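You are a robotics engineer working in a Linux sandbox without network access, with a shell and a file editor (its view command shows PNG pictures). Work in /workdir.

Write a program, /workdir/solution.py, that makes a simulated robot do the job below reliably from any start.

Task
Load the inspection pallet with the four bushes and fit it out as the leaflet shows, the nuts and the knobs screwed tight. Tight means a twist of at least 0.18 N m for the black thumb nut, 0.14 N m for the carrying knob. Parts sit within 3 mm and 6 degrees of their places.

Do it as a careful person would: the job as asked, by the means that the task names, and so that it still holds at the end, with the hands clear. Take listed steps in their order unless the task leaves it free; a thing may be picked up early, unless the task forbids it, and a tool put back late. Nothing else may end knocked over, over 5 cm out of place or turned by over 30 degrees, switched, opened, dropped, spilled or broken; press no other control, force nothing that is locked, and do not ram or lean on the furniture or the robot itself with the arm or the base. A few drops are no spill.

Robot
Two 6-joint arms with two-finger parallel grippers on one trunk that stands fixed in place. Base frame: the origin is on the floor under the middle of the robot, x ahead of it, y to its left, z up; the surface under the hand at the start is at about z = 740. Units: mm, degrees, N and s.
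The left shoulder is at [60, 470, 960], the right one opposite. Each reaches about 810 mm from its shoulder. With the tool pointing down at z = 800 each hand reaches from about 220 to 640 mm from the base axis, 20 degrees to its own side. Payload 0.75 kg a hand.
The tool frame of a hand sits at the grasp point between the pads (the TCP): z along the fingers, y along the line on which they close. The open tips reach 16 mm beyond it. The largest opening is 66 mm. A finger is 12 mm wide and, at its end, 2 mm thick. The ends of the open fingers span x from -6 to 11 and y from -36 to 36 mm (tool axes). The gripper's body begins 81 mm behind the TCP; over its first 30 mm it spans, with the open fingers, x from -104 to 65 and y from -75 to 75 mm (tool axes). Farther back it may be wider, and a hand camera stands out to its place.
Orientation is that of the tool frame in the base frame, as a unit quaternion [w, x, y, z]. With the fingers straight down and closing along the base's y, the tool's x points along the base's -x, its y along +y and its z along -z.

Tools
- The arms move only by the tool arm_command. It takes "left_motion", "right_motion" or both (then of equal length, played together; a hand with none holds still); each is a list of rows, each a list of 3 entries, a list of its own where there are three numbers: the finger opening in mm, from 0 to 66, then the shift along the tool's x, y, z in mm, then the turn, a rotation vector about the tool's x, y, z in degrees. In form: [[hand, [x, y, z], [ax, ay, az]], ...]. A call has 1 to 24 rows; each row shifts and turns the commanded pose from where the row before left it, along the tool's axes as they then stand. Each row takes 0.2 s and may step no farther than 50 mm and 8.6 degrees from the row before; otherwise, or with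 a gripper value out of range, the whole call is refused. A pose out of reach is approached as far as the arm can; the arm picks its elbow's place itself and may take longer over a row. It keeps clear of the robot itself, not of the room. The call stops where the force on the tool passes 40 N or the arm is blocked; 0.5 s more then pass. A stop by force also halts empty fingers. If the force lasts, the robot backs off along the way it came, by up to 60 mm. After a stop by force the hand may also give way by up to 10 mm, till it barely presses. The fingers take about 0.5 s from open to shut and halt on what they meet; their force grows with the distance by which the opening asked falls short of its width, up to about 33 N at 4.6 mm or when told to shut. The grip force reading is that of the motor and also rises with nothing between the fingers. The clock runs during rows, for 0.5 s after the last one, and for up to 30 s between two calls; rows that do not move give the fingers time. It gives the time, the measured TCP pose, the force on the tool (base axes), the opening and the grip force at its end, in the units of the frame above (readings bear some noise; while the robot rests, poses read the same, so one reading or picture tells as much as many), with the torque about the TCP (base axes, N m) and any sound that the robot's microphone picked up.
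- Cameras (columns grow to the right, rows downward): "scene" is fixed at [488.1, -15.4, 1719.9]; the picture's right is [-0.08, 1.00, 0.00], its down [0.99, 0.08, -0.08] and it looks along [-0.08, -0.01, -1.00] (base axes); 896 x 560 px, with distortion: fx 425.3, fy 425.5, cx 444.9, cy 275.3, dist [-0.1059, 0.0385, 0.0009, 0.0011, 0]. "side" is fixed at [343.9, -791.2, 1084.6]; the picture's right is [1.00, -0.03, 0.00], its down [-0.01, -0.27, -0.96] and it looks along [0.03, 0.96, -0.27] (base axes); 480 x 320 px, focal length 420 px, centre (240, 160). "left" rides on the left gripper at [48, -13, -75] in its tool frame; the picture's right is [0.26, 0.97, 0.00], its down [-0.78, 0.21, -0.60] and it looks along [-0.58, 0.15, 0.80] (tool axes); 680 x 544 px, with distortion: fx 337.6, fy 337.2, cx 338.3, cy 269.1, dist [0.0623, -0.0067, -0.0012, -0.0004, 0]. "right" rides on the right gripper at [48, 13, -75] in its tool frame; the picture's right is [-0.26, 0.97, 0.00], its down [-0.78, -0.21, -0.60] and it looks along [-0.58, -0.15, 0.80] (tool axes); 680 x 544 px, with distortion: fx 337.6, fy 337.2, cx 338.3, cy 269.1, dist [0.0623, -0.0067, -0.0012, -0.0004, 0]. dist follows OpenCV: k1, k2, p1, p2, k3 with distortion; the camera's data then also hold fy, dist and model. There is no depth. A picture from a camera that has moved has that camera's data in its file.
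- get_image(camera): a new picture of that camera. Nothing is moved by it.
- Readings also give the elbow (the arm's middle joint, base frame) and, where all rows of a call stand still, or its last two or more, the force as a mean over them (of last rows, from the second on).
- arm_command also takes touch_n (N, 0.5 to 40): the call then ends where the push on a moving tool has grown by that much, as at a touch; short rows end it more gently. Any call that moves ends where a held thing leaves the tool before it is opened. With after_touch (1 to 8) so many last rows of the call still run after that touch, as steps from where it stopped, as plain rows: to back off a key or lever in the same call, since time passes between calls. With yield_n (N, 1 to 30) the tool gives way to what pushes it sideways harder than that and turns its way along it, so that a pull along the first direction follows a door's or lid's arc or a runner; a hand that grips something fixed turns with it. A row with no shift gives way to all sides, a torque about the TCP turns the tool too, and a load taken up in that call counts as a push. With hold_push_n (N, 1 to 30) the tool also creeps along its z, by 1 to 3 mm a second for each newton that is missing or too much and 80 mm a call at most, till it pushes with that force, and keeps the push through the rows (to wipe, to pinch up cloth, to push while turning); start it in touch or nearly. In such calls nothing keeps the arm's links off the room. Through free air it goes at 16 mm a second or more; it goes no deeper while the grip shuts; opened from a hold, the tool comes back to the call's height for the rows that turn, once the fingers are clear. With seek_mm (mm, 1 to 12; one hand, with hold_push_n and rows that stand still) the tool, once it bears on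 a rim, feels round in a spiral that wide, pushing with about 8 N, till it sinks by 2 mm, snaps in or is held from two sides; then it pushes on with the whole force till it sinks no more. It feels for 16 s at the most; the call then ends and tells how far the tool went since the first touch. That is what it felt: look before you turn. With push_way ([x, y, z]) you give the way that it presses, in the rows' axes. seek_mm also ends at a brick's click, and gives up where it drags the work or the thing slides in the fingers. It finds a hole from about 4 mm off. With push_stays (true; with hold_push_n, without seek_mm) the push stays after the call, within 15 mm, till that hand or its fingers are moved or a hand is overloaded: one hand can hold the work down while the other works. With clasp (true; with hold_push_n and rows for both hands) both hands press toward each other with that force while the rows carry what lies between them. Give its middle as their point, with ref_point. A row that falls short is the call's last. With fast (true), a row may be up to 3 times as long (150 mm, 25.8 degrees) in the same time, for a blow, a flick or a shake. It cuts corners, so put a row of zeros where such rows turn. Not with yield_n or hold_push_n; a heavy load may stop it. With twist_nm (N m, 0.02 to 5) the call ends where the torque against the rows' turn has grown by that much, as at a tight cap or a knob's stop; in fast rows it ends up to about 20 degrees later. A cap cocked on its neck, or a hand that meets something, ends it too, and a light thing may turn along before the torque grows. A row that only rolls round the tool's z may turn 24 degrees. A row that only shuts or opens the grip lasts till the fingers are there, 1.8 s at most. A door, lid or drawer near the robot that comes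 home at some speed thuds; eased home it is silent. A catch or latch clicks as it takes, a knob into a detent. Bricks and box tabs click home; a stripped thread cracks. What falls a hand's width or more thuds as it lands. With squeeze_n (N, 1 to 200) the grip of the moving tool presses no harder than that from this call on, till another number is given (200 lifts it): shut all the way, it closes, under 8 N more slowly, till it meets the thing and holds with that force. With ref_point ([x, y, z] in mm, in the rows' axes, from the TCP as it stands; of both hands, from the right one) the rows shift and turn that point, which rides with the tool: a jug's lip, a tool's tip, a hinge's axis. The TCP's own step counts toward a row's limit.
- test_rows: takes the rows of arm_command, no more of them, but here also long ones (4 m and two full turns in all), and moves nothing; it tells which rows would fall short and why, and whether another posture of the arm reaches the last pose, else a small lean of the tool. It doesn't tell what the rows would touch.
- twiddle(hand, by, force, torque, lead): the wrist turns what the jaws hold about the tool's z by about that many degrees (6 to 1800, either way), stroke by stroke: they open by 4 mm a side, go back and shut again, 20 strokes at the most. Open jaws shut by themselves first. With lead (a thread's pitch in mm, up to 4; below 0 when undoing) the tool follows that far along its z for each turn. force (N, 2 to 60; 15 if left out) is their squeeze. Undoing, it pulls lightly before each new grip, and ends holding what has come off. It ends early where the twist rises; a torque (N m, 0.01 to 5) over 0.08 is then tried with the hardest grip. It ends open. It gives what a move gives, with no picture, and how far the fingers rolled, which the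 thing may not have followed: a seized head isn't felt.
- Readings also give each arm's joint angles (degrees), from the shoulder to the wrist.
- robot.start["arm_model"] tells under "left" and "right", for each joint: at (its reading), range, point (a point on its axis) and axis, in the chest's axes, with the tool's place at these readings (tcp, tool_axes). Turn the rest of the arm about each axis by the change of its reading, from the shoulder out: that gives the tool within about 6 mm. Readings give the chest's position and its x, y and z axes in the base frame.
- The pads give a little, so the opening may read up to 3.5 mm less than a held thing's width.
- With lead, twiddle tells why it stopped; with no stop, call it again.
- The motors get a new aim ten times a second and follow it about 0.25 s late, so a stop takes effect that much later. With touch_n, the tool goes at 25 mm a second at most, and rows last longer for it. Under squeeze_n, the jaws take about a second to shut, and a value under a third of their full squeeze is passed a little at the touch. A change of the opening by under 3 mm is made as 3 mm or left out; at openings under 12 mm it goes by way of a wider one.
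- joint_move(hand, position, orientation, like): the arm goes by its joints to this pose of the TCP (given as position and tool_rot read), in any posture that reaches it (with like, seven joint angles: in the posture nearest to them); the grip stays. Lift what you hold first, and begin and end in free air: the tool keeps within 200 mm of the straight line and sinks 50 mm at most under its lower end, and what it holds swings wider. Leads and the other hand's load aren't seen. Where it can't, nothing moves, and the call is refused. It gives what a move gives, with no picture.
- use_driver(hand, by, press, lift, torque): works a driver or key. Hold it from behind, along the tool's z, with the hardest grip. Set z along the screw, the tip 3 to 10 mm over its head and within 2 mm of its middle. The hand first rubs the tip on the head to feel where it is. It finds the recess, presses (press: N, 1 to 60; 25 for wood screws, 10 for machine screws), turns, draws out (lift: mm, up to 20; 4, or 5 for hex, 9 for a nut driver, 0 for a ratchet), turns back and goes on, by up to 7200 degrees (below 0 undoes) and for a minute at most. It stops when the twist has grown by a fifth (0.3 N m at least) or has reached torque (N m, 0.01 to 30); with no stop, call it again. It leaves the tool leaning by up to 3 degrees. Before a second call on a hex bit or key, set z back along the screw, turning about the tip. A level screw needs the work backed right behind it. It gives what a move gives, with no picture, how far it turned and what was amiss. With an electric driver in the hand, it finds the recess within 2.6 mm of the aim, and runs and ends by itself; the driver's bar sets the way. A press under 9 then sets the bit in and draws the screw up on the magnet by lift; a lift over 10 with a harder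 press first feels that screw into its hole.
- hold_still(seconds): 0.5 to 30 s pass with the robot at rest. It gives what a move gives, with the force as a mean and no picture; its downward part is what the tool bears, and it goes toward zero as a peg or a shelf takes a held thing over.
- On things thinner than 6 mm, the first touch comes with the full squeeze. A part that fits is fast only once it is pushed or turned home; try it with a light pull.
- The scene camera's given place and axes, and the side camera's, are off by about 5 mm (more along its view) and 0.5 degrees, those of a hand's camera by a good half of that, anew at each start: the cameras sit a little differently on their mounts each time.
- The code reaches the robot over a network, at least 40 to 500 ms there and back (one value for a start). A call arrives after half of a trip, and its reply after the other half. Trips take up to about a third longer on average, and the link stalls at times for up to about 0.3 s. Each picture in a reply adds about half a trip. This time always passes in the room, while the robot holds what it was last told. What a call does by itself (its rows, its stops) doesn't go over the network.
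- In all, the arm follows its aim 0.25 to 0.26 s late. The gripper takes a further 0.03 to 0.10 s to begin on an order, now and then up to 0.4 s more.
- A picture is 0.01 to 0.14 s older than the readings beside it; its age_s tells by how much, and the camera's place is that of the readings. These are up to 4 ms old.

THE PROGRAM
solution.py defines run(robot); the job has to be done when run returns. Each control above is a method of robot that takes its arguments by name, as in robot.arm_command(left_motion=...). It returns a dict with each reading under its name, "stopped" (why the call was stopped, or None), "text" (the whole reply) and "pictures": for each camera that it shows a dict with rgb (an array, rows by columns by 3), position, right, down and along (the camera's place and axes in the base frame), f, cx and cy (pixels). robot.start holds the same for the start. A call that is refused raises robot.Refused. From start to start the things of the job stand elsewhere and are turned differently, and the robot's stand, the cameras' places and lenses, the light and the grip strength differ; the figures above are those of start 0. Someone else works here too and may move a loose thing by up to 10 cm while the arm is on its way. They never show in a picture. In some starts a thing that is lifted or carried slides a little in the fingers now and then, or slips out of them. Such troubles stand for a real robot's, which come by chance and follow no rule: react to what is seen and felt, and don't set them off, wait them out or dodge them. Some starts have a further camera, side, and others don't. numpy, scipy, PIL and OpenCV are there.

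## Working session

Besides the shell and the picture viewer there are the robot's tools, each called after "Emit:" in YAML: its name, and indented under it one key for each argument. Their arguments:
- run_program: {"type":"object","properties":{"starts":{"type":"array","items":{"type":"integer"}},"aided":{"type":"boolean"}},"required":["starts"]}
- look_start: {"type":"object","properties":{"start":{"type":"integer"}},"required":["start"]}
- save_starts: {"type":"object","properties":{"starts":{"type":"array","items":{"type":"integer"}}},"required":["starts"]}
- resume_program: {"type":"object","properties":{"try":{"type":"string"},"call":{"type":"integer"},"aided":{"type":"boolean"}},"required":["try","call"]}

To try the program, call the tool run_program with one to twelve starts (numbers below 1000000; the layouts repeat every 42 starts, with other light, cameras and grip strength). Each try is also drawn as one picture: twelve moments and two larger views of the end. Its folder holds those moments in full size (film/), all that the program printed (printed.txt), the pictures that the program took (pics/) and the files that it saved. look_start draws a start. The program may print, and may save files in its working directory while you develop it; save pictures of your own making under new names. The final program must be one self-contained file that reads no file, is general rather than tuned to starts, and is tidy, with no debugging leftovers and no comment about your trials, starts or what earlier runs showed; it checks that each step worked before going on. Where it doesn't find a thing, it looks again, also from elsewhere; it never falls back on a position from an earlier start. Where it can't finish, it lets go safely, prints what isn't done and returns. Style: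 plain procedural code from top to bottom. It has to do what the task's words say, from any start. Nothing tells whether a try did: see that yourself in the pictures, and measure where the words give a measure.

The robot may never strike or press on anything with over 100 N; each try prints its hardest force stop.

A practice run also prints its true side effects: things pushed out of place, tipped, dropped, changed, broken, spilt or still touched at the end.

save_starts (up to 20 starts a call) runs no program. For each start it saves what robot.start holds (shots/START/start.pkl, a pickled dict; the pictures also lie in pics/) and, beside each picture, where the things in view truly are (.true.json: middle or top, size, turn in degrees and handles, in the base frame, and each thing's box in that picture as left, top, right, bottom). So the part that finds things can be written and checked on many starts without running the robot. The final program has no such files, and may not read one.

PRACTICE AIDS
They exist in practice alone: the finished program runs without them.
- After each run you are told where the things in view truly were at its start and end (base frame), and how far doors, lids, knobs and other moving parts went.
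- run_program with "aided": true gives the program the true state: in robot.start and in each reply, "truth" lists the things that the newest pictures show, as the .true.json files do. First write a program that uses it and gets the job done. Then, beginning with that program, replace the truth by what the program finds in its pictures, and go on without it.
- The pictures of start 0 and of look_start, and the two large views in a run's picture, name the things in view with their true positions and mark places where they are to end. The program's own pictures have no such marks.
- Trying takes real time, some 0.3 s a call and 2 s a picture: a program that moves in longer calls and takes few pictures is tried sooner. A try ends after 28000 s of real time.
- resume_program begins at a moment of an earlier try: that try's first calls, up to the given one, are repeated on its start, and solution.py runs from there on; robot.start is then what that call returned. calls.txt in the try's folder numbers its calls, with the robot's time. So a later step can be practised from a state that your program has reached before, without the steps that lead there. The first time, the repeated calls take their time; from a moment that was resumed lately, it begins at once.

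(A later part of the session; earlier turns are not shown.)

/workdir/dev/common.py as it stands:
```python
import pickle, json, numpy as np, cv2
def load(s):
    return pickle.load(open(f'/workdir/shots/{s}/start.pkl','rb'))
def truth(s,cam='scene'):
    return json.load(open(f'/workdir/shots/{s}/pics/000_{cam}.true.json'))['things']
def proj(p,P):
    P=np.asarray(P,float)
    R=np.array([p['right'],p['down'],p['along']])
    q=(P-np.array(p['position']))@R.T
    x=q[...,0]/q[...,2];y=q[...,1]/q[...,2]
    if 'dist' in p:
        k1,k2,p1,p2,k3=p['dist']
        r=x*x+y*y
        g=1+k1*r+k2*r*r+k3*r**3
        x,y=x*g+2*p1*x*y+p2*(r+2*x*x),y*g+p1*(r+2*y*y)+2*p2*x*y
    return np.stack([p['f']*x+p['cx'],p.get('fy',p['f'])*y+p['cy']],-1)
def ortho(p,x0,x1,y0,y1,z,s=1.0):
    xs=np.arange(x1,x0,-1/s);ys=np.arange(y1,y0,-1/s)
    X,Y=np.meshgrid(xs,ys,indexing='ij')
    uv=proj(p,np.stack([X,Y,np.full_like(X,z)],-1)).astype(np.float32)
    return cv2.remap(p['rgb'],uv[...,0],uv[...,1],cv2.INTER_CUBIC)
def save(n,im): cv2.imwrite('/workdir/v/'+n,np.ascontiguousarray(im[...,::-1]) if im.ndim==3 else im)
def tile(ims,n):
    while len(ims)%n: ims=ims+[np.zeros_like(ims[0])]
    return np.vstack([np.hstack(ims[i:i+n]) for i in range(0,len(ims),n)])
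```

View /workdir/v/m.png

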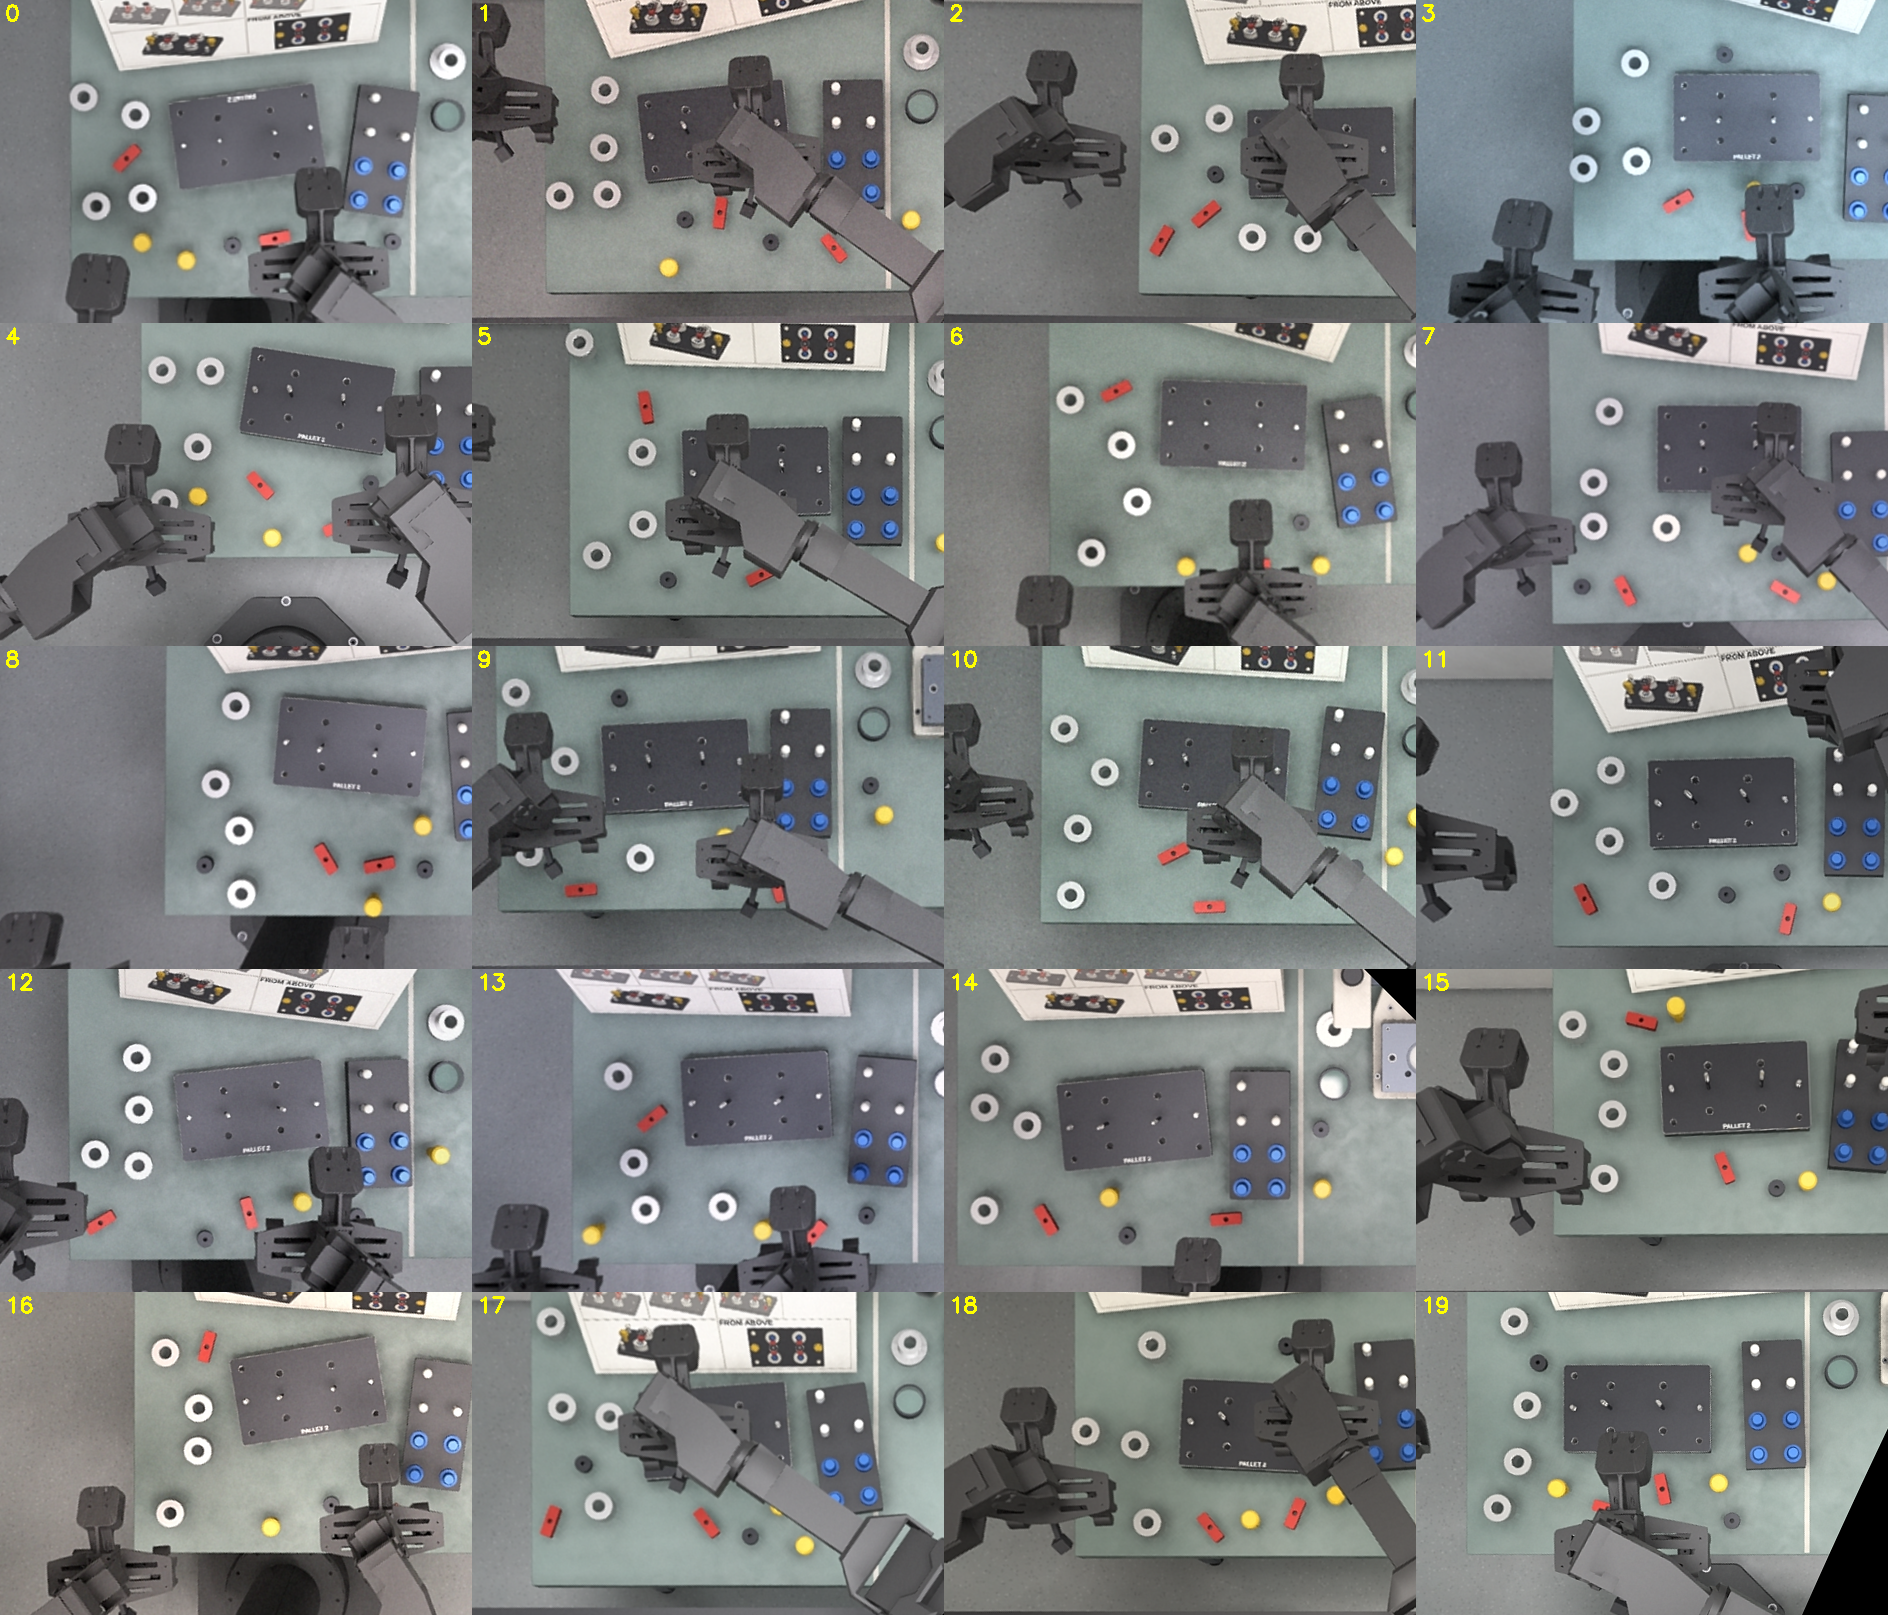

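Emit:
save_starts:
  starts: [20,21,22,23,24,25,26,27,28,29,30,31,32,33,34,35,36,37,38,39]

```text
shots/20: start.pkl, pics/000_scene.true.json, pics/000_right.true.json, pics/000_left.true.json, pics/000_side.true.json
shots/21: start.pkl, pics/000_scene.true.json, pics/000_right.true.json, pics/000_left.true.json, pics/000_side.true.json
shots/22: start.pkl, pics/000_scene.true.json, pics/000_right.true.json, pics/000_left.true.json, pics/000_side.true.json
shots/23: start.pkl, pics/000_scene.true.json, pics/000_right.true.json, pics/000_left.true.json, pics/000_side.true.json
shots/24: start.pkl, pics/000_scene.true.json, pics/000_right.true.json, pics/000_left.true.json, pics/000_side.true.json
shots/25: start.pkl, pics/000_scene.true.json, pics/000_right.true.json, pics/000_left.true.json, pics/000_side.true.json
shots/26: start.pkl, pics/000_scene.true.json, pics/000_right.true.json, pics/000_left.true.json, pics/000_side.true.json
shots/27: start.pkl, pics/000_scene.true.json, pics/000_right.true.json, pics/000_left.true.json, pics/000_side.true.json
shots/28: start.pkl, pics/000_scene.true.json, pics/000_right.true.json, pics/000_left.true.json, pics/000_side.true.json
shots/29: start.pkl, pics/000_scene.true.json, pics/000_right.true.json, pics/000_left.true.json, pics/000_side.true.json
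shots/30: start.pkl, pics/000_scene.true.json, pics/000_right.true.json, pics/000_left.true.json, pics/000_side.true.json
shots/31: start.pkl, pics/000_scene.true.json, pics/000_right.true.json, pics/000_left.true.json, pics/000_side.true.json
shots/32: start.pkl, pics/000_scene.true.json, pics/000_right.true.json, pics/000_left.true.json, pics/000_side.true.json
shots/33: start.pkl, pics/000_scene.true.json, pics/000_right.true.json, pics/000_left.true.json, pics/000_side.true.json
shots/34: start.pkl, pics/000_scene.true.json, pics/000_right.true.json, pics/000_left.true.json, pics/000_side.true.json
shots/35: start.pkl, pics/000_scene.true.json, pics/000_right.true.json, pics/000_left.true.json, pics/000_side.true.json
shots/36: start.pkl, pics/000_scene.true.json, pics/000_right.true.json, pics/000_left.true.json, pics/000_side.true.json
shots/37: start.pkl, pics/000_scene.true.json, pics/000_right.true.json, pics/000_left.true.json, pics/000_side.true.json
shots/38: start.pkl, pics/000_scene.true.json, pics/000_right.true.json, pics/000_left.true.json, pics/000_side.true.json
shots/39: start.pkl, pics/000_scene.true.json, pics/000_right.true.json, pics/000_left.true.json, pics/000_side.true.json
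```

```bash
cd /workdir/dev; cat > a.py <<'E'
from common import *
ims=[]
for s in range(20,40):
    d=load(s);p=d['pictures']['scene']
    print(s,list(d['pictures']),p['position'],p['f'],[(x['centre'],x['yaw']) for x in truth(s) if 'pallet' in x['name']])
    im=ortho(p,150,750,-600,420,750,0.46);cv2.putText(im,str(s),(5,20),0,0.7,(255,255,0),2)
    ims.append(im)
save('m.png',tile(ims,4))
ims=[]
for s in [1,2,5,11,17,18]:
    d=load(s);ims.append(d['pictures']['right']['rgb'][::-1,::-1])
save('m2.png',tile(ims,3))
E
python3 a.py
```

```text
20 ['scene', 'right', 'left', 'side'] [ 655.9 -132.1 2025.5] 686.6 [([517.0, -63.0, 777.0], -86.0)]
21 ['scene', 'right', 'left', 'side'] [  27.5 -177.  2056.5] 686.6 [([459.0, -65.0, 777.0], -90.0)]
22 ['scene', 'right', 'left', 'side'] [ 277.9 -245.8 1750.7] 682.4 [([519.0, -64.0, 777.0], -95.0)]
23 ['scene', 'right', 'left', 'side'] [ 222.9 -358.7 1734.6] 553.6 [([474.0, -130.0, 777.0], -88.0)]
24 ['scene', 'right', 'left', 'side'] [ 236.5 -399.6 1689.9] 556.6 [([477.0, -51.0, 777.0], -91.0)]
25 ['scene', 'right', 'left', 'side'] [ 641.4 -208.7 1740.5] 598.3 [([459.0, -15.0, 777.0], -90.0)]
26 ['scene', 'right', 'left', 'side'] [  93.2  -39.7 1708.1] 554.7 [([459.0, -65.0, 777.0], -90.0)]
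27 ['scene', 'right', 'left', 'side'] [ 244.3 -114.3 1850.3] 686.6 [([534.0, 32.0, 777.0], -85.0)]
28 ['scene', 'right', 'left', 'side'] [5.2330e+02 1.6000e+00 1.7704e+03] 570.9 [([501.0, -178.0, 777.0], -84.0)]
29 ['scene', 'right', 'left', 'side'] [ 260.7 -294.1 1720.9] 655.1 [([484.0, -183.0, 777.0], -87.0)]
30 ['scene', 'right', 'left', 'side'] [ 373.1   44.8 2106.7] 686.6 [([505.0, -118.0, 777.0], -89.0)]
31 ['scene', 'right', 'left', 'side'] [ 224.6 -113.7 1753.2] 573.2 [([496.0, -60.0, 777.0], -82.0)]
32 ['scene', 'right', 'left', 'side'] [ 3.4590e+02 -9.0000e-01  2.0948e+03] 686.6 [([473.0, -63.0, 777.0], -83.0)]
33 ['scene', 'right', 'left', 'side'] [  60.4   -3.8 2109.9] 686.6 [([472.0, -72.0, 777.0], -84.0)]
34 ['scene', 'right', 'left', 'side'] [ 797.2   60.1 2008. ] 686.6 [([459.0, -15.0, 777.0], -90.0)]
35 ['scene', 'right', 'left', 'side'] [ 697.7 -169.6 2078.7] 686.6 [([459.0, -215.0, 777.0], -90.0)]
36 ['scene', 'right', 'left', 'side'] [ 502.6 -168.6 1774. ] 620.3 [([478.0, -182.0, 777.0], -88.0)]
37 ['scene', 'right', 'left', 'side'] [ 279.7  -11.8 1744.5] 536.6 [([594.0, -117.0, 777.0], -97.0)]
38 ['scene', 'right', 'left', 'side'] [ 420.4 -160.1 1726.3] 509.0 [([453.0, -65.0, 777.0], -93.0)]
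39 ['scene', 'right', 'left', 'side'] [ 474.4  -98.4 1739.7] 509.6 [([526.0, 11.0, 777.0], -77.0)]
```

View /workdir/v/m.png

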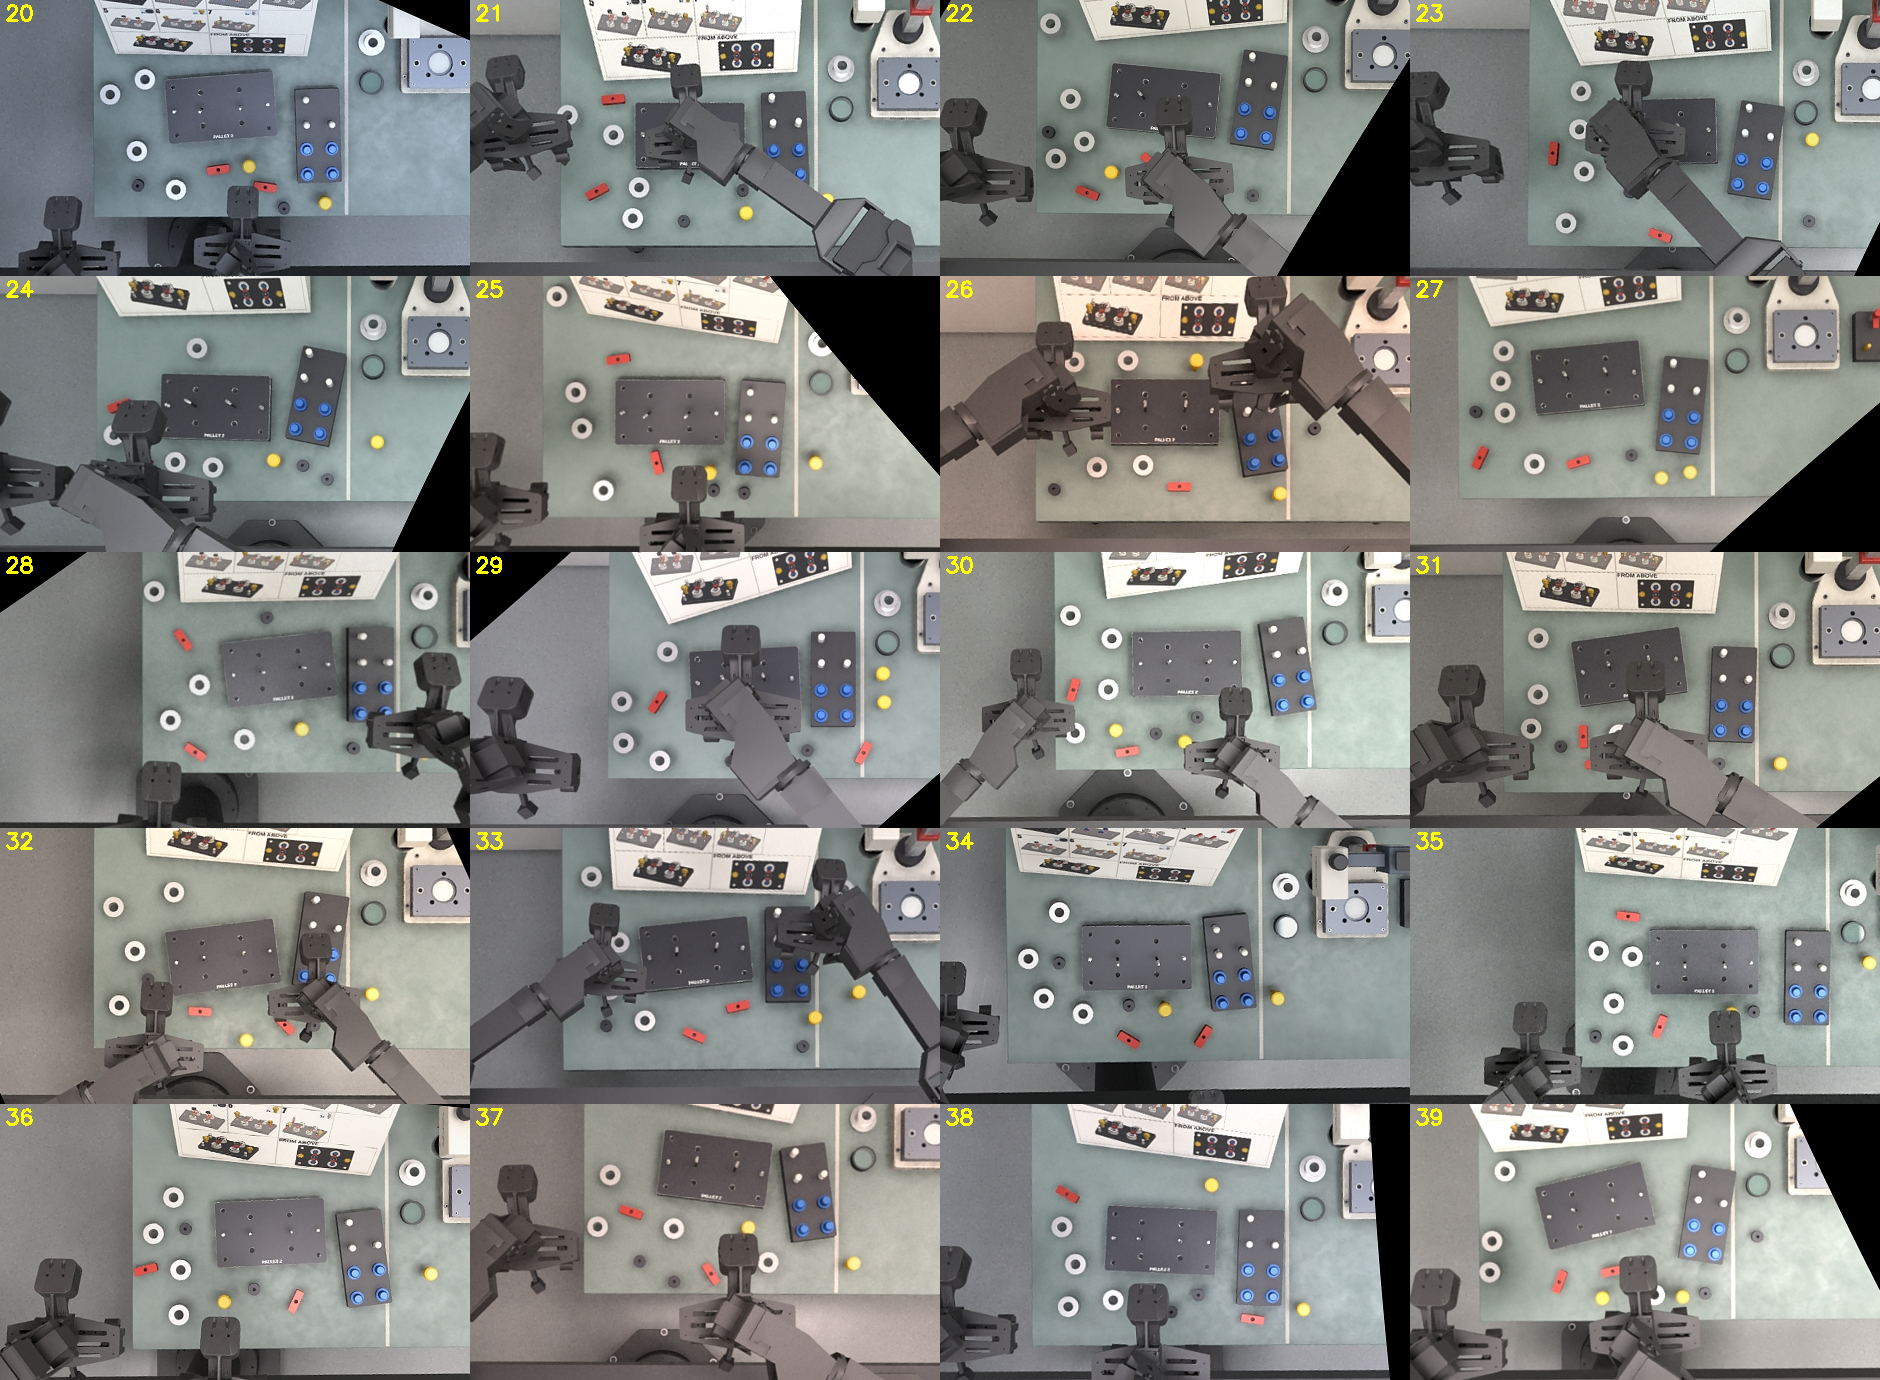

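View /workdir/v/m2.png

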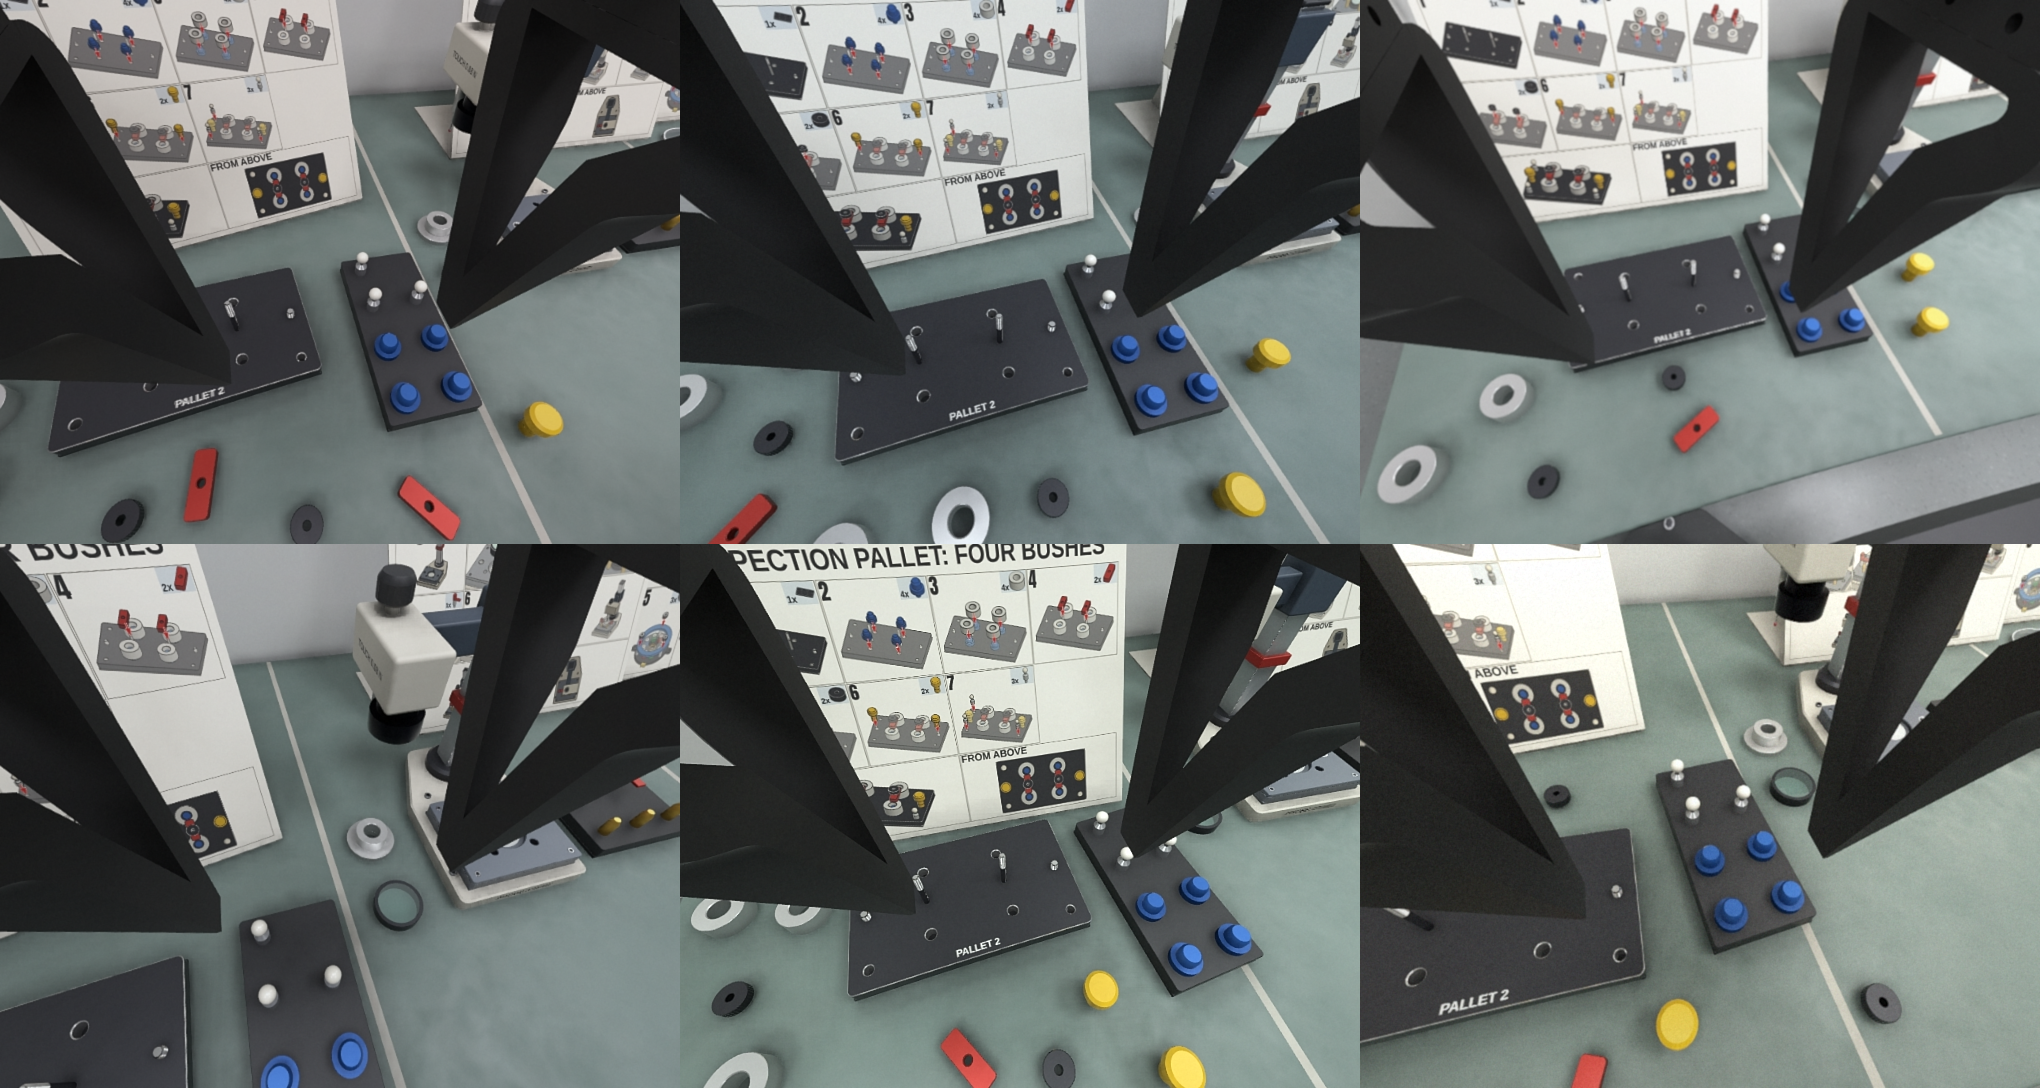

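```bash
cd /workdir; cat > dev/lib0.py <<'E'
import numpy as np, cv2, pickle, time
from scipy.spatial.transform import Rotation as Rot
DOWN=np.diag([-1.,1,-1])
S={}
def quat(q): return Rot.from_quat([q[1],q[2],q[3],q[0]]).as_matrix()
def rv(v): return Rot.from_rotvec(np.radians(v)).as_matrix()
def lg(R): return np.degrees(Rot.from_matrix(R).as_rotvec())
def init(robot):
    S['robot']=robot; S['r']=robot.start; S['n']=0
    for h in('left','right'): S[h]=pose(h)
def pose(h): return np.array(S['r'][h+'_position'],float),quat(S['r'][h+'_tool_rot'])
def rows_to(h,p,R,g,step=40,ang=8):
    p0,R0=S[h]; p=np.array(p,float)
    w=lg(R0.T@R)
    n=int(max(1,np.ceil(np.linalg.norm(p-p0)/step),np.ceil(np.linalg.norm(w)/ang)))
    out=[];Rc=R0
    for i in range(n):
        out.append([g,(Rc.T@(p-p0)/n).tolist(),(w/n).tolist()]); Rc=Rc@rv(w/n)
    S[h]=(p,R)
    return out
def goto(h,p,R,g=66,step=40,wait=0,**k):
    rows=rows_to(h,p,R,g,step)+[[g,[0,0,0],[0,0,0]]]*wait
    for i in range(0,len(rows),24):
        t=time.time()
        S['r']=S['robot'].arm_command(**{h+'_motion':rows[i:i+24]},**k)
    show(h,time.time()-t)
    return S['r']
def show(h,dt=0):
    r=S['r'];p,R=pose(h)
    print('t',r['time'],h,'cmd',S[h][0].round(1),'err',(p-S[h][0]).round(1),lg(R@S[h][1].T).round(2),'F',r[h+'_ft_force'],'T',r[h+'_wrist_torque'],'g',r[h+'_opening'],r[h+'_grip_force'],r['stopped'],list(r.get('pictures',{})),round(dt,2))
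def pic(c,name=None):
    r=S['robot'].get_image(camera=c)
    S['n']+=1
    pickle.dump((r,{k:v for k,v in S['r'].items() if k!='pictures'}),open(f"p{S['n']:03d}_{name or c}.pkl",'wb'))
    return r['pictures'][c]
E
cat dev/lib0.py > solution.py; cat >> solution.py <<'E'
def run(robot):
    init(robot)
    print([a for a in dir(robot) if not a.startswith('_')])
    print(robot.start.get('truth'))
    h='right'
    r=goto(h,S[h][0],S[h][1]); print(r['text']); print(r.keys())
    goto(h,S[h][0],S[h][1])
    goto(h,S[h][0],S[h][1])
    R=rv([0,-25,0])@DOWN
    for p in [(560,-120,1000),(560,0,1000),(560,90,1000),(545,90,930),(545,-10,930),(545,-100,930),(530,-100,880),(530,60,880)]:
        goto(h,p,rv([0,0,12])@R); pic(h)
    r=robot.get_image(camera='scene'); print(r.keys(), r['text'])
    goto(h,(430,-18,900),DOWN); pic(h)
    for d in [(5,0,0),(10,0,0),(15,0,0),(10,0,0),(5,0,0),(0,0,0),(0,5,0),(0,10,0),(0,5,0),(0,0,0),(0,0,-5),(0,0,-10),(0,0,-5),(0,0,0),(1,0,0),(2,0,0),(3,0,0),(4,0,0),(5,0,0),(4,0,0),(3,0,0),(2,0,0),(1,0,0),(0,0,0),(-1,0,0),(-2,0,0)]:
        goto(h,np.array((430,-18,900))+d,DOWN)
E
```

```text
(no output)
```

Emit:
run_program:
  starts: [0]
  aided: true

```text
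start 0: the program ran to its end; ended at 38 s after 48 calls; force stops 0; side effects: none; picture: runs/004_start0/film.png
truly, at the start (base frame, mm): inspection pallet middle [487.0, -18.0, 777.0], turned 98.0 degrees; blue mandrel middle [387.0, -194.0, 764.0], turned 82.0 degrees; turned bush middle [389.0, 148.0, 751.0], turned 93.0 degrees; blue mandrel middle [379.0, -248.0, 764.0], turned 82.0 degrees; turned bush middle [376.0, 222.0, 751.0], turned -68.0 degrees; blue mandrel middle [440.0, -202.0, 764.0], turned 82.0 degrees; turned bush middle [521.0, 160.0, 751.0], turned 101.0 degrees; blue mandrel middle [433.0, -255.0, 764.0], turned 82.0 degrees; turned bush middle [549.0, 242.0, 751.0], turned -167.0 degrees; datum ball middle [494.0, -209.0, 771.0], turned 82.0 degrees; datum ball middle [486.0, -263.0, 771.0], turned 82.0 degrees; datum ball middle [547.0, -217.0, 771.0], turned 82.0 degrees; bridge clamp middle [322.0, -63.0, 745.0], turned 11.0 degrees; bridge clamp middle [451.0, 176.0, 745.0], turned -135.0 degrees; black thumb nut middle [310.0, 5.0, 747.0], turned 141.0 degrees; carrying knob middle [320.0, 147.0, 760.0], turned -72.0 degrees
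truly, at the end (base frame, mm): inspection pallet middle [487.0, -18.0, 777.0], turned 98.0 degrees; blue mandrel middle [387.0, -194.0, 764.0], turned 82.0 degrees; turned bush middle [389.0, 148.0, 751.0], turned 93.0 degrees; blue mandrel middle [379.0, -248.0, 764.0], turned 82.0 degrees; turned bush middle [376.0, 222.0, 751.0], turned -68.0 degrees; blue mandrel middle [440.0, -202.0, 764.0], turned 82.0 degrees; turned bush middle [521.0, 160.0, 751.0], turned 101.0 degrees; blue mandrel middle [433.0, -255.0, 764.0], turned 82.0 degrees; turned bush middle [549.0, 242.0, 751.0], turned -167.0 degrees; datum ball middle [494.0, -209.0, 771.0], turned 82.0 degrees; datum ball middle [486.0, -263.0, 771.0], turned 82.0 degrees; datum ball middle [547.0, -217.0, 771.0], turned 82.0 degrees; bridge clamp middle [322.0, -63.0, 745.0], turned 11.0 degrees; bridge clamp middle [451.0, 176.0, 745.0], turned -135.0 degrees; black thumb nut middle [310.0, 5.0, 747.0], turned 141.0 degrees; carrying knob middle [320.0, 147.0, 760.0], turned -72.0 degrees
0.0 None [] 0.61
t 24.7 right cmd [430. -18. 900.] err [  -2.2 -161.9   -6.9] [-0.11  0.8   0.23] F [5.2, 5.5, -2.3] T [-0.08, 0.12, 0.02] g 66.0 0.0 None [] 0.54
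t 25.6 right cmd [430. -18. 895.] err [  -2.4 -161.8   -4.5] [0.11 0.46 0.23] F [4.5, 3.8, -0.1] T [-0.09, 0.06, 0.02] g 66.0 0.1 None [] 1.4
t 26.4 right cmd [430. -18. 890.] err [  -1.4 -161.3   -0.8] [0.34 0.11 0.23] F [2.8, 2.7, 0.5] T [-0.11, 0.08, 0.04] g 66.0 0.1 None [] 0.79
t 27.2 right cmd [430. -18. 895.] err [  -2.7 -162.1   -5.9] [0.11 0.46 0.34] F [2.1, 1.5, -2.0] T [0.05, -0.12, 0.01] g 66.0 0.1 None [] 0.76
t 28.1 right cmd [430. -18. 900.] err [  -4.8 -163.7  -10.7] [-0.34  1.15  0.34] F [1.4, 0.2, -2.9] T [0.06, -0.13, -0.01] g 66.0 0.1 None [] 0.56
t 29.0 right cmd [431. -18. 900.] err [  -5.8 -163.8  -10.4] [-0.34  1.15  0.23] F [0.2, 0.9, -2.3] T [0.04, -0.13, 0.02] g 66.0 0.2 None [] 0.51
t 29.8 right cmd [432. -18. 900.] err [  -6.4 -163.9   -9.8] [-0.34  1.03  0.23] F [-0.4, -0.8, -2.3] T [0.06, -0.14, -0.01] g 66.0 0.0 None [] 0.52
t 30.7 right cmd [433. -18. 900.] err [  -5.  -164.2   -7.5] [-0.11  0.8   0.23] F [-2.3, -2.1, -2.2] T [0.04, -0.16, -0.02] g 66.0 0.1 None [] 1.36
t 31.5 right cmd [434. -18. 900.] err [  -5.1 -163.7   -6.6] [0.   0.69 0.23] F [-2.2, -1.7, -1.6] T [0.02, -0.13, -0.02] g 66.0 0.0 None [] 0.6
t 32.4 right cmd [435. -18. 900.] err [  -4.1 -163.8   -4.9] [0.11 0.46 0.34] F [-3.2, -1.5, -0.9] T [0.04, -0.14, -0.01] g 66.0 0.1 None [] 0.55
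t 33.2 right cmd [434. -18. 900.] err [  -3.  -163.7   -4.7] [0.11 0.46 0.34] F [-1.4, 0.3, -1.0] T [0.02, -0.11, -0.01] g 66.0 0.1 None [] 0.5
t 34.1 right cmd [433. -18. 900.] err [  -2.  -163.7   -4.5] [0.11 0.46 0.23] F [-0.7, -0.9, -2.4] T [0.01, -0.1, -0.03] g 66.0 0.0 None [] 0.53
t 34.9 right cmd [432. -18. 900.] err [  -0.9 -163.7   -4.4] [0.11 0.46 0.23] F [1.2, 1.4, -0.6] T [-0.04, 0.01, -0.01] g 66.0 0.1 None [] 0.51
t 35.7 right cmd [431. -18. 900.] err [-1.000e-01 -1.636e+02 -4.400e+00] [0.11 0.46 0.23] F [4.1, 3.4, 0.5] T [-0.12, 0.07, 0.01] g 66.0 0.1 None [] 1.33
t 36.6 right cmd [430. -18. 900.] err [   0.2 -163.8   -5.1] [0.11 0.57 0.34] F [4.6, 3.6, -0.3] T [-0.08, 0.1, 0.05] g 66.0 0.1 None [] 0.49
t 37.4 right cmd [429. -18. 900.] err [   0.9 -163.7   -5.1] [0.11 0.57 0.23] F [5.5, 3.4, -0.1] T [-0.1, 0.1, -0.02] g 66.0 0.0 None [] 0.55
t 38.3 right cmd [428. -18. 900.] err [-1.000e-01 -1.638e+02 -7.300e+00] [-0.11  0.69  0.23] F [5.3, 3.7, 0.4] T [-0.09, 0.07, 0.01] g 66.0 0.0 None [] 0.51
```

```bash
cd /workdir/runs/004_start0; ls . pics film; cut -c1-330 printed.txt | head -75; head -20 calls.txt | cut -c1-300
```

```text
.:
calls.txt
film
film.png
p001_right.pkl
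p002_right.pkl
p003_right.pkl
p004_right.pkl
p005_right.pkl
p006_right.pkl
p007_right.pkl
p008_right.pkl
p009_right.pkl
pics
printed.txt
solution.py

film:
00_0s.png
01_6s.png
02_6s.png
03_11s.png
04_15s.png
05_20s.png
06_20s.png
07_25s.png
08_30s.png
09_35s.png
10_35s.png
11_38s.png

pics:
000_left.json
000_left.png
000_right.json
000_right.png
000_scene.json
000_scene.png
000_side.json
000_side.png
005_right.json
005_right.png
008_right.json
008_right.png
010_right.json
010_right.png
012_right.json
012_right.png
014_right.json
014_right.png
017_right.json
017_right.png
019_right.json
019_right.png
021_right.json
021_right.png
022_scene.json
022_scene.png
024_right.json
024_right.png
['Refused', 'start']
[{'name': 'inspection pallet', 'centre': [487.0, -18.0, 777.0], 'size': [236.0, 140.0, 73.0], 'yaw': 98.0, 'tilt': 0, 'foot_top_z': [740.0, 813.0]}, {'name': 'blue mandrel', 'centre': [387.0, -194.0, 764.0], 'size': [28.0, 28.0, 33.0], 'yaw': 82.0, 'tilt': 0, 'foot_top_z': [748.0, 781.0]}, {'name': 'turned bush', 'centre': [389.
t 0.8 right cmd [340.4 -90.9 982. ] err [0.1 0.1 0. ] [ 0.11  0.   -0.  ] F [2.3, 1.8, 0.9] T [-0.05, 0.12, 0.01] g 66.0 0.0 None [] 0.72
time: 0.8
left_position: [266.1, 113.5, 1084.4]
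left_tool_rot: [-0.004, 0.002, 1.0, 0.005]
left_ft_force: [-0.4, 0.5, 0.2]
left_mean force: [0.32, 0.04, 0.1]
left_wrist_torque: [0.05, -0.02, 0.03]
left_opening: 66.0
left_grip_force: 0.0
left_joint angles: [59.9, 11.3, 0.0, 70.7, 0.1, 98.7, 59.7]
left_elbow: [119.2, 369.1, 1242.9]
right_position: [340.5, -90.8, 982.0]
right_tool_rot: [-0.005, -0.002, 1.0, -0.007]
right_ft_force: [2.3, 1.8, 0.9]
right_mean force: [1.53, 2.08, 1.22]
right_wrist_torque: [-0.05, 0.12, 0.01]
right_opening: 66.0
right_grip_force: 0.0
right_joint angles: [53.5, 24.0, 0.0, 71.4, 0.0, 85.7, 53.2]
right_elbow: [164.9, -328.0, 1210.0]
right joints allow a turn about the tool's z of: [120.0, -220.0]
chest position: [-0.1, -0.1, 960.1]
chest axes: [[1.0, 0.0, 0.0], [0.0, 1.0, 0.0], [0.0, 0.0, 1.0]]
dict_keys(['stopped', 'text', 'time', 'left_position', 'left_tool_rot', 'left_ft_force', 'left_mean force', 'left_wrist_torque', 'left_opening', 'left_grip_force', 'left_joint angles', 'left_elbow', 'right_position', 'right_tool_rot', 'right_ft_force', 'right_mean force', 'right_wrist_torque', 'right_opening', 'right_grip_force'
t 1.7 right cmd [340.4 -90.9 982. ] err [ 0.1  0.1 -0.1] [ 0.11  0.   -0.  ] F [1.6, 1.9, 1.4] T [-0.09, 0.07, 0.0] g 66.0 0.0 None [] 0.58
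t 2.5 right cmd [340.4 -90.9 982. ] err [ 0.   0.1 -0.1] [ 0.11  0.   -0.  ] F [1.4, 3.0, 1.0] T [-0.08, 0.13, 0.0] g 66.0 0.0 None [] 0.72
t 4.3 right cmd [ 560. -120. 1000.] err [-2.  -1.8 -0.9] [ 0.25  0.89 -0.29] F [-7.7, -5.6, -2.3] T [0.01, 0.09, -0.03] g 66.0 0.0 None [] 1.22
t 5.9 right cmd [ 560.    0. 1000.] err [ -0.7 -73.1  -0.5] [0.5  0.53 0.36] F [-3.7, -3.5, -0.8] T [0.13, -0.09, 0.03] g 66.0 0.0 None [] 1.17
t 7.0 right cmd [ 560.   90. 1000.] err [-1.000e-01 -1.628e+02 -6.000e-01] [0.58 0.45 0.01] F [-1.5, -2.6, 0.0] T [0.13, -0.03, 0.02] g 66.0 0.2 None [] 0.63
t 8.3 right cmd [545.  90. 930.] err [  -0.5 -163.1  -15.8] [-0.59  1.5   0.01] F [9.1, 8.7, -0.2] T [0.03, 0.11, -0.04] g 66.0 0.1 None [] 1.0
t 9.8 right cmd [545. -10. 930.] err [  -0.2 -164.4  -10.7] [-0.26  1.18 -0.27] F [7.1, 4.4, -0.3] T [-0.12, 0.02, -0.05] g 66.0 0.0 None [] 0.8
t 11.2 right cmd [ 545. -100.  930.] err [  -1.  -164.3  -10.5] [ 0.19  1.23 -0.17] F [6.6, 3.4, -1.1] T [-0.09, 0.05, -0.03] g 66.0 0.0 None [] 1.04
t 12.5 right cmd [ 530. -100.  880.] err [   0.4 -163.2    3.1] [ 1.02  0.02 -0.14] F [0.6, -0.2, 2.2] T [-0.03, 0.06, 0.02] g 66.0 0.2 None [] 1.0
t 14.2 right cmd [530.  60. 880.] err [  -5.  -161.8   -1. ] [0.5  0.53 0.36] F [-7.0, -4.1, -0.4] T [0.08, -0.04, -0.04] g 66.0 0.2 None [] 1.3
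dict_keys(['stopped', 'text', 'taken', 'truth', 'pictures']) taken
t 16.1 right cmd [430. -18. 900.] err [   0.6 -162.7   -8.8] [0.   0.34 0.34] F [6.0, 3.8, -1.2] T [0.04, -0.13, 0.07] g 66.0 0.0 None [] 1.05
t 17.1 right cmd [435. -18. 900.] err [  -4.6 -164.5   -7.8] [-0.11  0.69  0.23] F [-1.9, -1.6, -2.8] T [0.05, -0.11, 0.04] g 66.0 0.0 None [] 0.81
t 18.0 right cmd [440. -18. 900.] err [  -3.7 -163.4   -0.7] [0.34 0.11 0.23] F [-5.1, -4.1, -0.5] T [0.07, -0.14, 0.02] g 66.0 0.0 None [] 0.65
t 18.8 right cmd [445. -18. 900.] err [  -3.4 -163.6    0.8] [0.34 0.   0.23] F [-4.9, -4.0, -1.6] T [0.04, -0.11, 0.0] g 66.0 0.0 None [] 0.66
t 19.6 right cmd [440. -18. 900.] err [   1.3 -163.     0.4] [0.34 0.   0.23] F [3.3, 1.7, 0.7] T [-0.12, 0.11, 0.02] g 66.0 0.1 None [] 0.55
t 20.5 right cmd [435. -18. 900.] err [  -0.3 -163.7   -6.3] [-0.11  0.69  0.34] F [5.8, 4.2, -1.3] T [-0.09, 0.05, 0.0] g 66.0 0.1 None [] 1.59
t 21.4 right cmd [430. -18. 900.] err [  -0.3 -163.9   -7.6] [-0.11  0.8   0.34] F [6.0, 5.5, 0.1] T [-0.09, 0.11, -0.01] g 66.0 0.0 None [] 0.57
t 22.2 right cmd [430. -13. 900.] err [  -3.3 -165.    -6.8] [-0.11  0.69  0.34] F [-1.1, 0.2, -1.1] T [0.05, -0.09, 0.02] g 66.0 0.1 None [] 0.54
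t 23.1 right cmd [430.  -8. 900.] err [  -3.6 -164.8   -3.2] [0.23 0.46 0.34] F [-3.8, -2.8, -2.4] T [0.05, -0.14, 0.05] g 66.0 0.1 None [] 0.67
t 23.9 right cmd [430. -13. 900.] err [  -2.3 -161.4   -3.1] [0.23 0.34 0.34] F [2.8, 2.0, -0.2] T [-0.06, 0.04, -0.02] g 66.0 0.0 None [] 0.61
t 24.7 right cmd [430. -18. 900.] err [  -2.2 -161.9   -6.9] [-0.11  0.8   0.23] F [5.2, 5.5, -2.3] T [-0.08, 0.12, 0.02] g 66.0 0.0 None [] 0.54
t 25.6 right cmd [430. -18. 895.] err [  -2.4 -161.8   -4.5] [0.11 0.46 0.23] F [4.5, 3.8, -0.1] T [-0.09, 0.06, 0.02] g 66.0 0.1 None [] 1.4
t 26.4 right cmd [430. -18. 890.] err [  -1.4 -161.3   -0.8] [0.34 0.11 0.23] F [2.8, 2.7, 0.5] T [-0.11, 0.08, 0.04] g 66.0 0.1 None [] 0.79
t 27.2 right cmd [430. -18. 895.] err [  -2.7 -162.1   -5.9] [0.11 0.46 0.34] F [2.1, 1.5, -2.0] T [0.05, -0.12, 0.01] g 66.0 0.1 None [] 0.76
t 28.1 right cmd [430. -18. 900.] err [  -4.8 -163.7  -10.7] [-0.34  1.15  0.34] F [1.4, 0.2, -2.9] T [0.06, -0.13, -0.01] g 66.0 0.1 None [] 0.56
t 29.0 right cmd [431. -18. 900.] err [  -5.8 -163.8  -10.4] [-0.34  1.15  0.23] F [0.2, 0.9, -2.3] T [0.04, -0.13, 0.02] g 66.0 0.2 None [] 0.51
t 29.8 right cmd [432. -18. 900.] err [  -6.4 -163.9   -9.8] [-0.34  1.03  0.23] F [-0.4, -0.8, -2.3] T [0.06, -0.14, -0.01] g 66.0 0.0 None [] 0.52
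t 30.7 right cmd [433. -18. 900.] err [  -5.  -164.2   -7.5] [-0.11  0.8   0.23] F [-2.3, -2.1, -2.2] T [0.04, -0.16, -0.02] g 66.0 0.1 None [] 1.36
t 31.5 right cmd [434. -18. 900.] err [  -5.1 -163.7   -6.6] [0.   0.69 0.23] F [-2.2, -1.7, -1.6] T [0.02, -0.13, -0.02] g 66.0 0.0 None [] 0.6
t 32.4 right cmd [435. -18. 900.] err [  -4.1 -163.8   -4.9] [0.11 0.46 0.34] F [-3.2, -1.5, -0.9] T [0.04, -0.14, -0.01] g 66.0 0.1 None [] 0.55
t 33.2 right cmd [434. -18. 900.] err [  -3.  -163.7   -4.7] [0.11 0.46 0.34] F [-1.4, 0.3, -1.0] T [0.02, -0.11, -0.01] g 66.0 0.1 None [] 0.5
t 34.1 right cmd [433. -18. 900.] err [  -2.  -163.7   -4.5] [0.11 0.46 0.23] F [-0.7, -0.9, -2.4] T [0.01, -0.1, -0.03] g 66.0 0.0 None [] 0.53
t 34.9 right cmd [432. -18. 900.] err [  -0.9 -163.7   -4.4] [0.11 0.46 0.23] F [1.2, 1.4, -0.6] T [-0.04, 0.01, -0.01] g 66.0 0.1 None [] 0.51
t 35.7 right cmd [431. -18. 900.] err [-1.000e-01 -1.636e+02 -4.400e+00] [0.11 0.46 0.23] F [4.1, 3.4, 0.5] T [-0.12, 0.07, 0.01] g 66.0 0.1 None [] 1.33
t 36.6 right cmd [430. -18. 900.] err [   0.2 -163.8   -5.1] [0.11 0.57 0.34] F [4.6, 3.6, -0.3] T [-0.08, 0.1, 0.05] g 66.0 0.1 None [] 0.49
t 37.4 right cmd [429. -18. 900.] err [   0.9 -163.7   -5.1] [0.11 0.57 0.23] F [5.5, 3.4, -0.1] T [-0.1, 0.1, -0.02] g 66.0 0.0 None [] 0.55
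t 38.3 right cmd [428. -18. 900.] err [-1.000e-01 -1.638e+02 -7.300e+00] [-0.11  0.69  0.23] F [5.3, 3.7, 0.4] T [-0.09, 0.07, 0.01] g 66.0 0.0 None [] 0.51
1 0.8 s arm_command
2 1.7 s arm_command
3 2.5 s arm_command
4 4.3 s arm_command
5 4.5 s get_image
6 5.9 s arm_command
7 6.0 s get_image
8 7.0 s arm_command
9 7.1 s get_image
10 8.3 s arm_command
11 8.5 s get_image
12 9.8 s arm_command
13 9.9 s get_image
14 11.2 s arm_command
15 11.4 s get_image
16 12.5 s arm_command
17 12.6 s get_image
18 14.2 s arm_command
19 14.3 s get_image
20 14.6 s get_image
```

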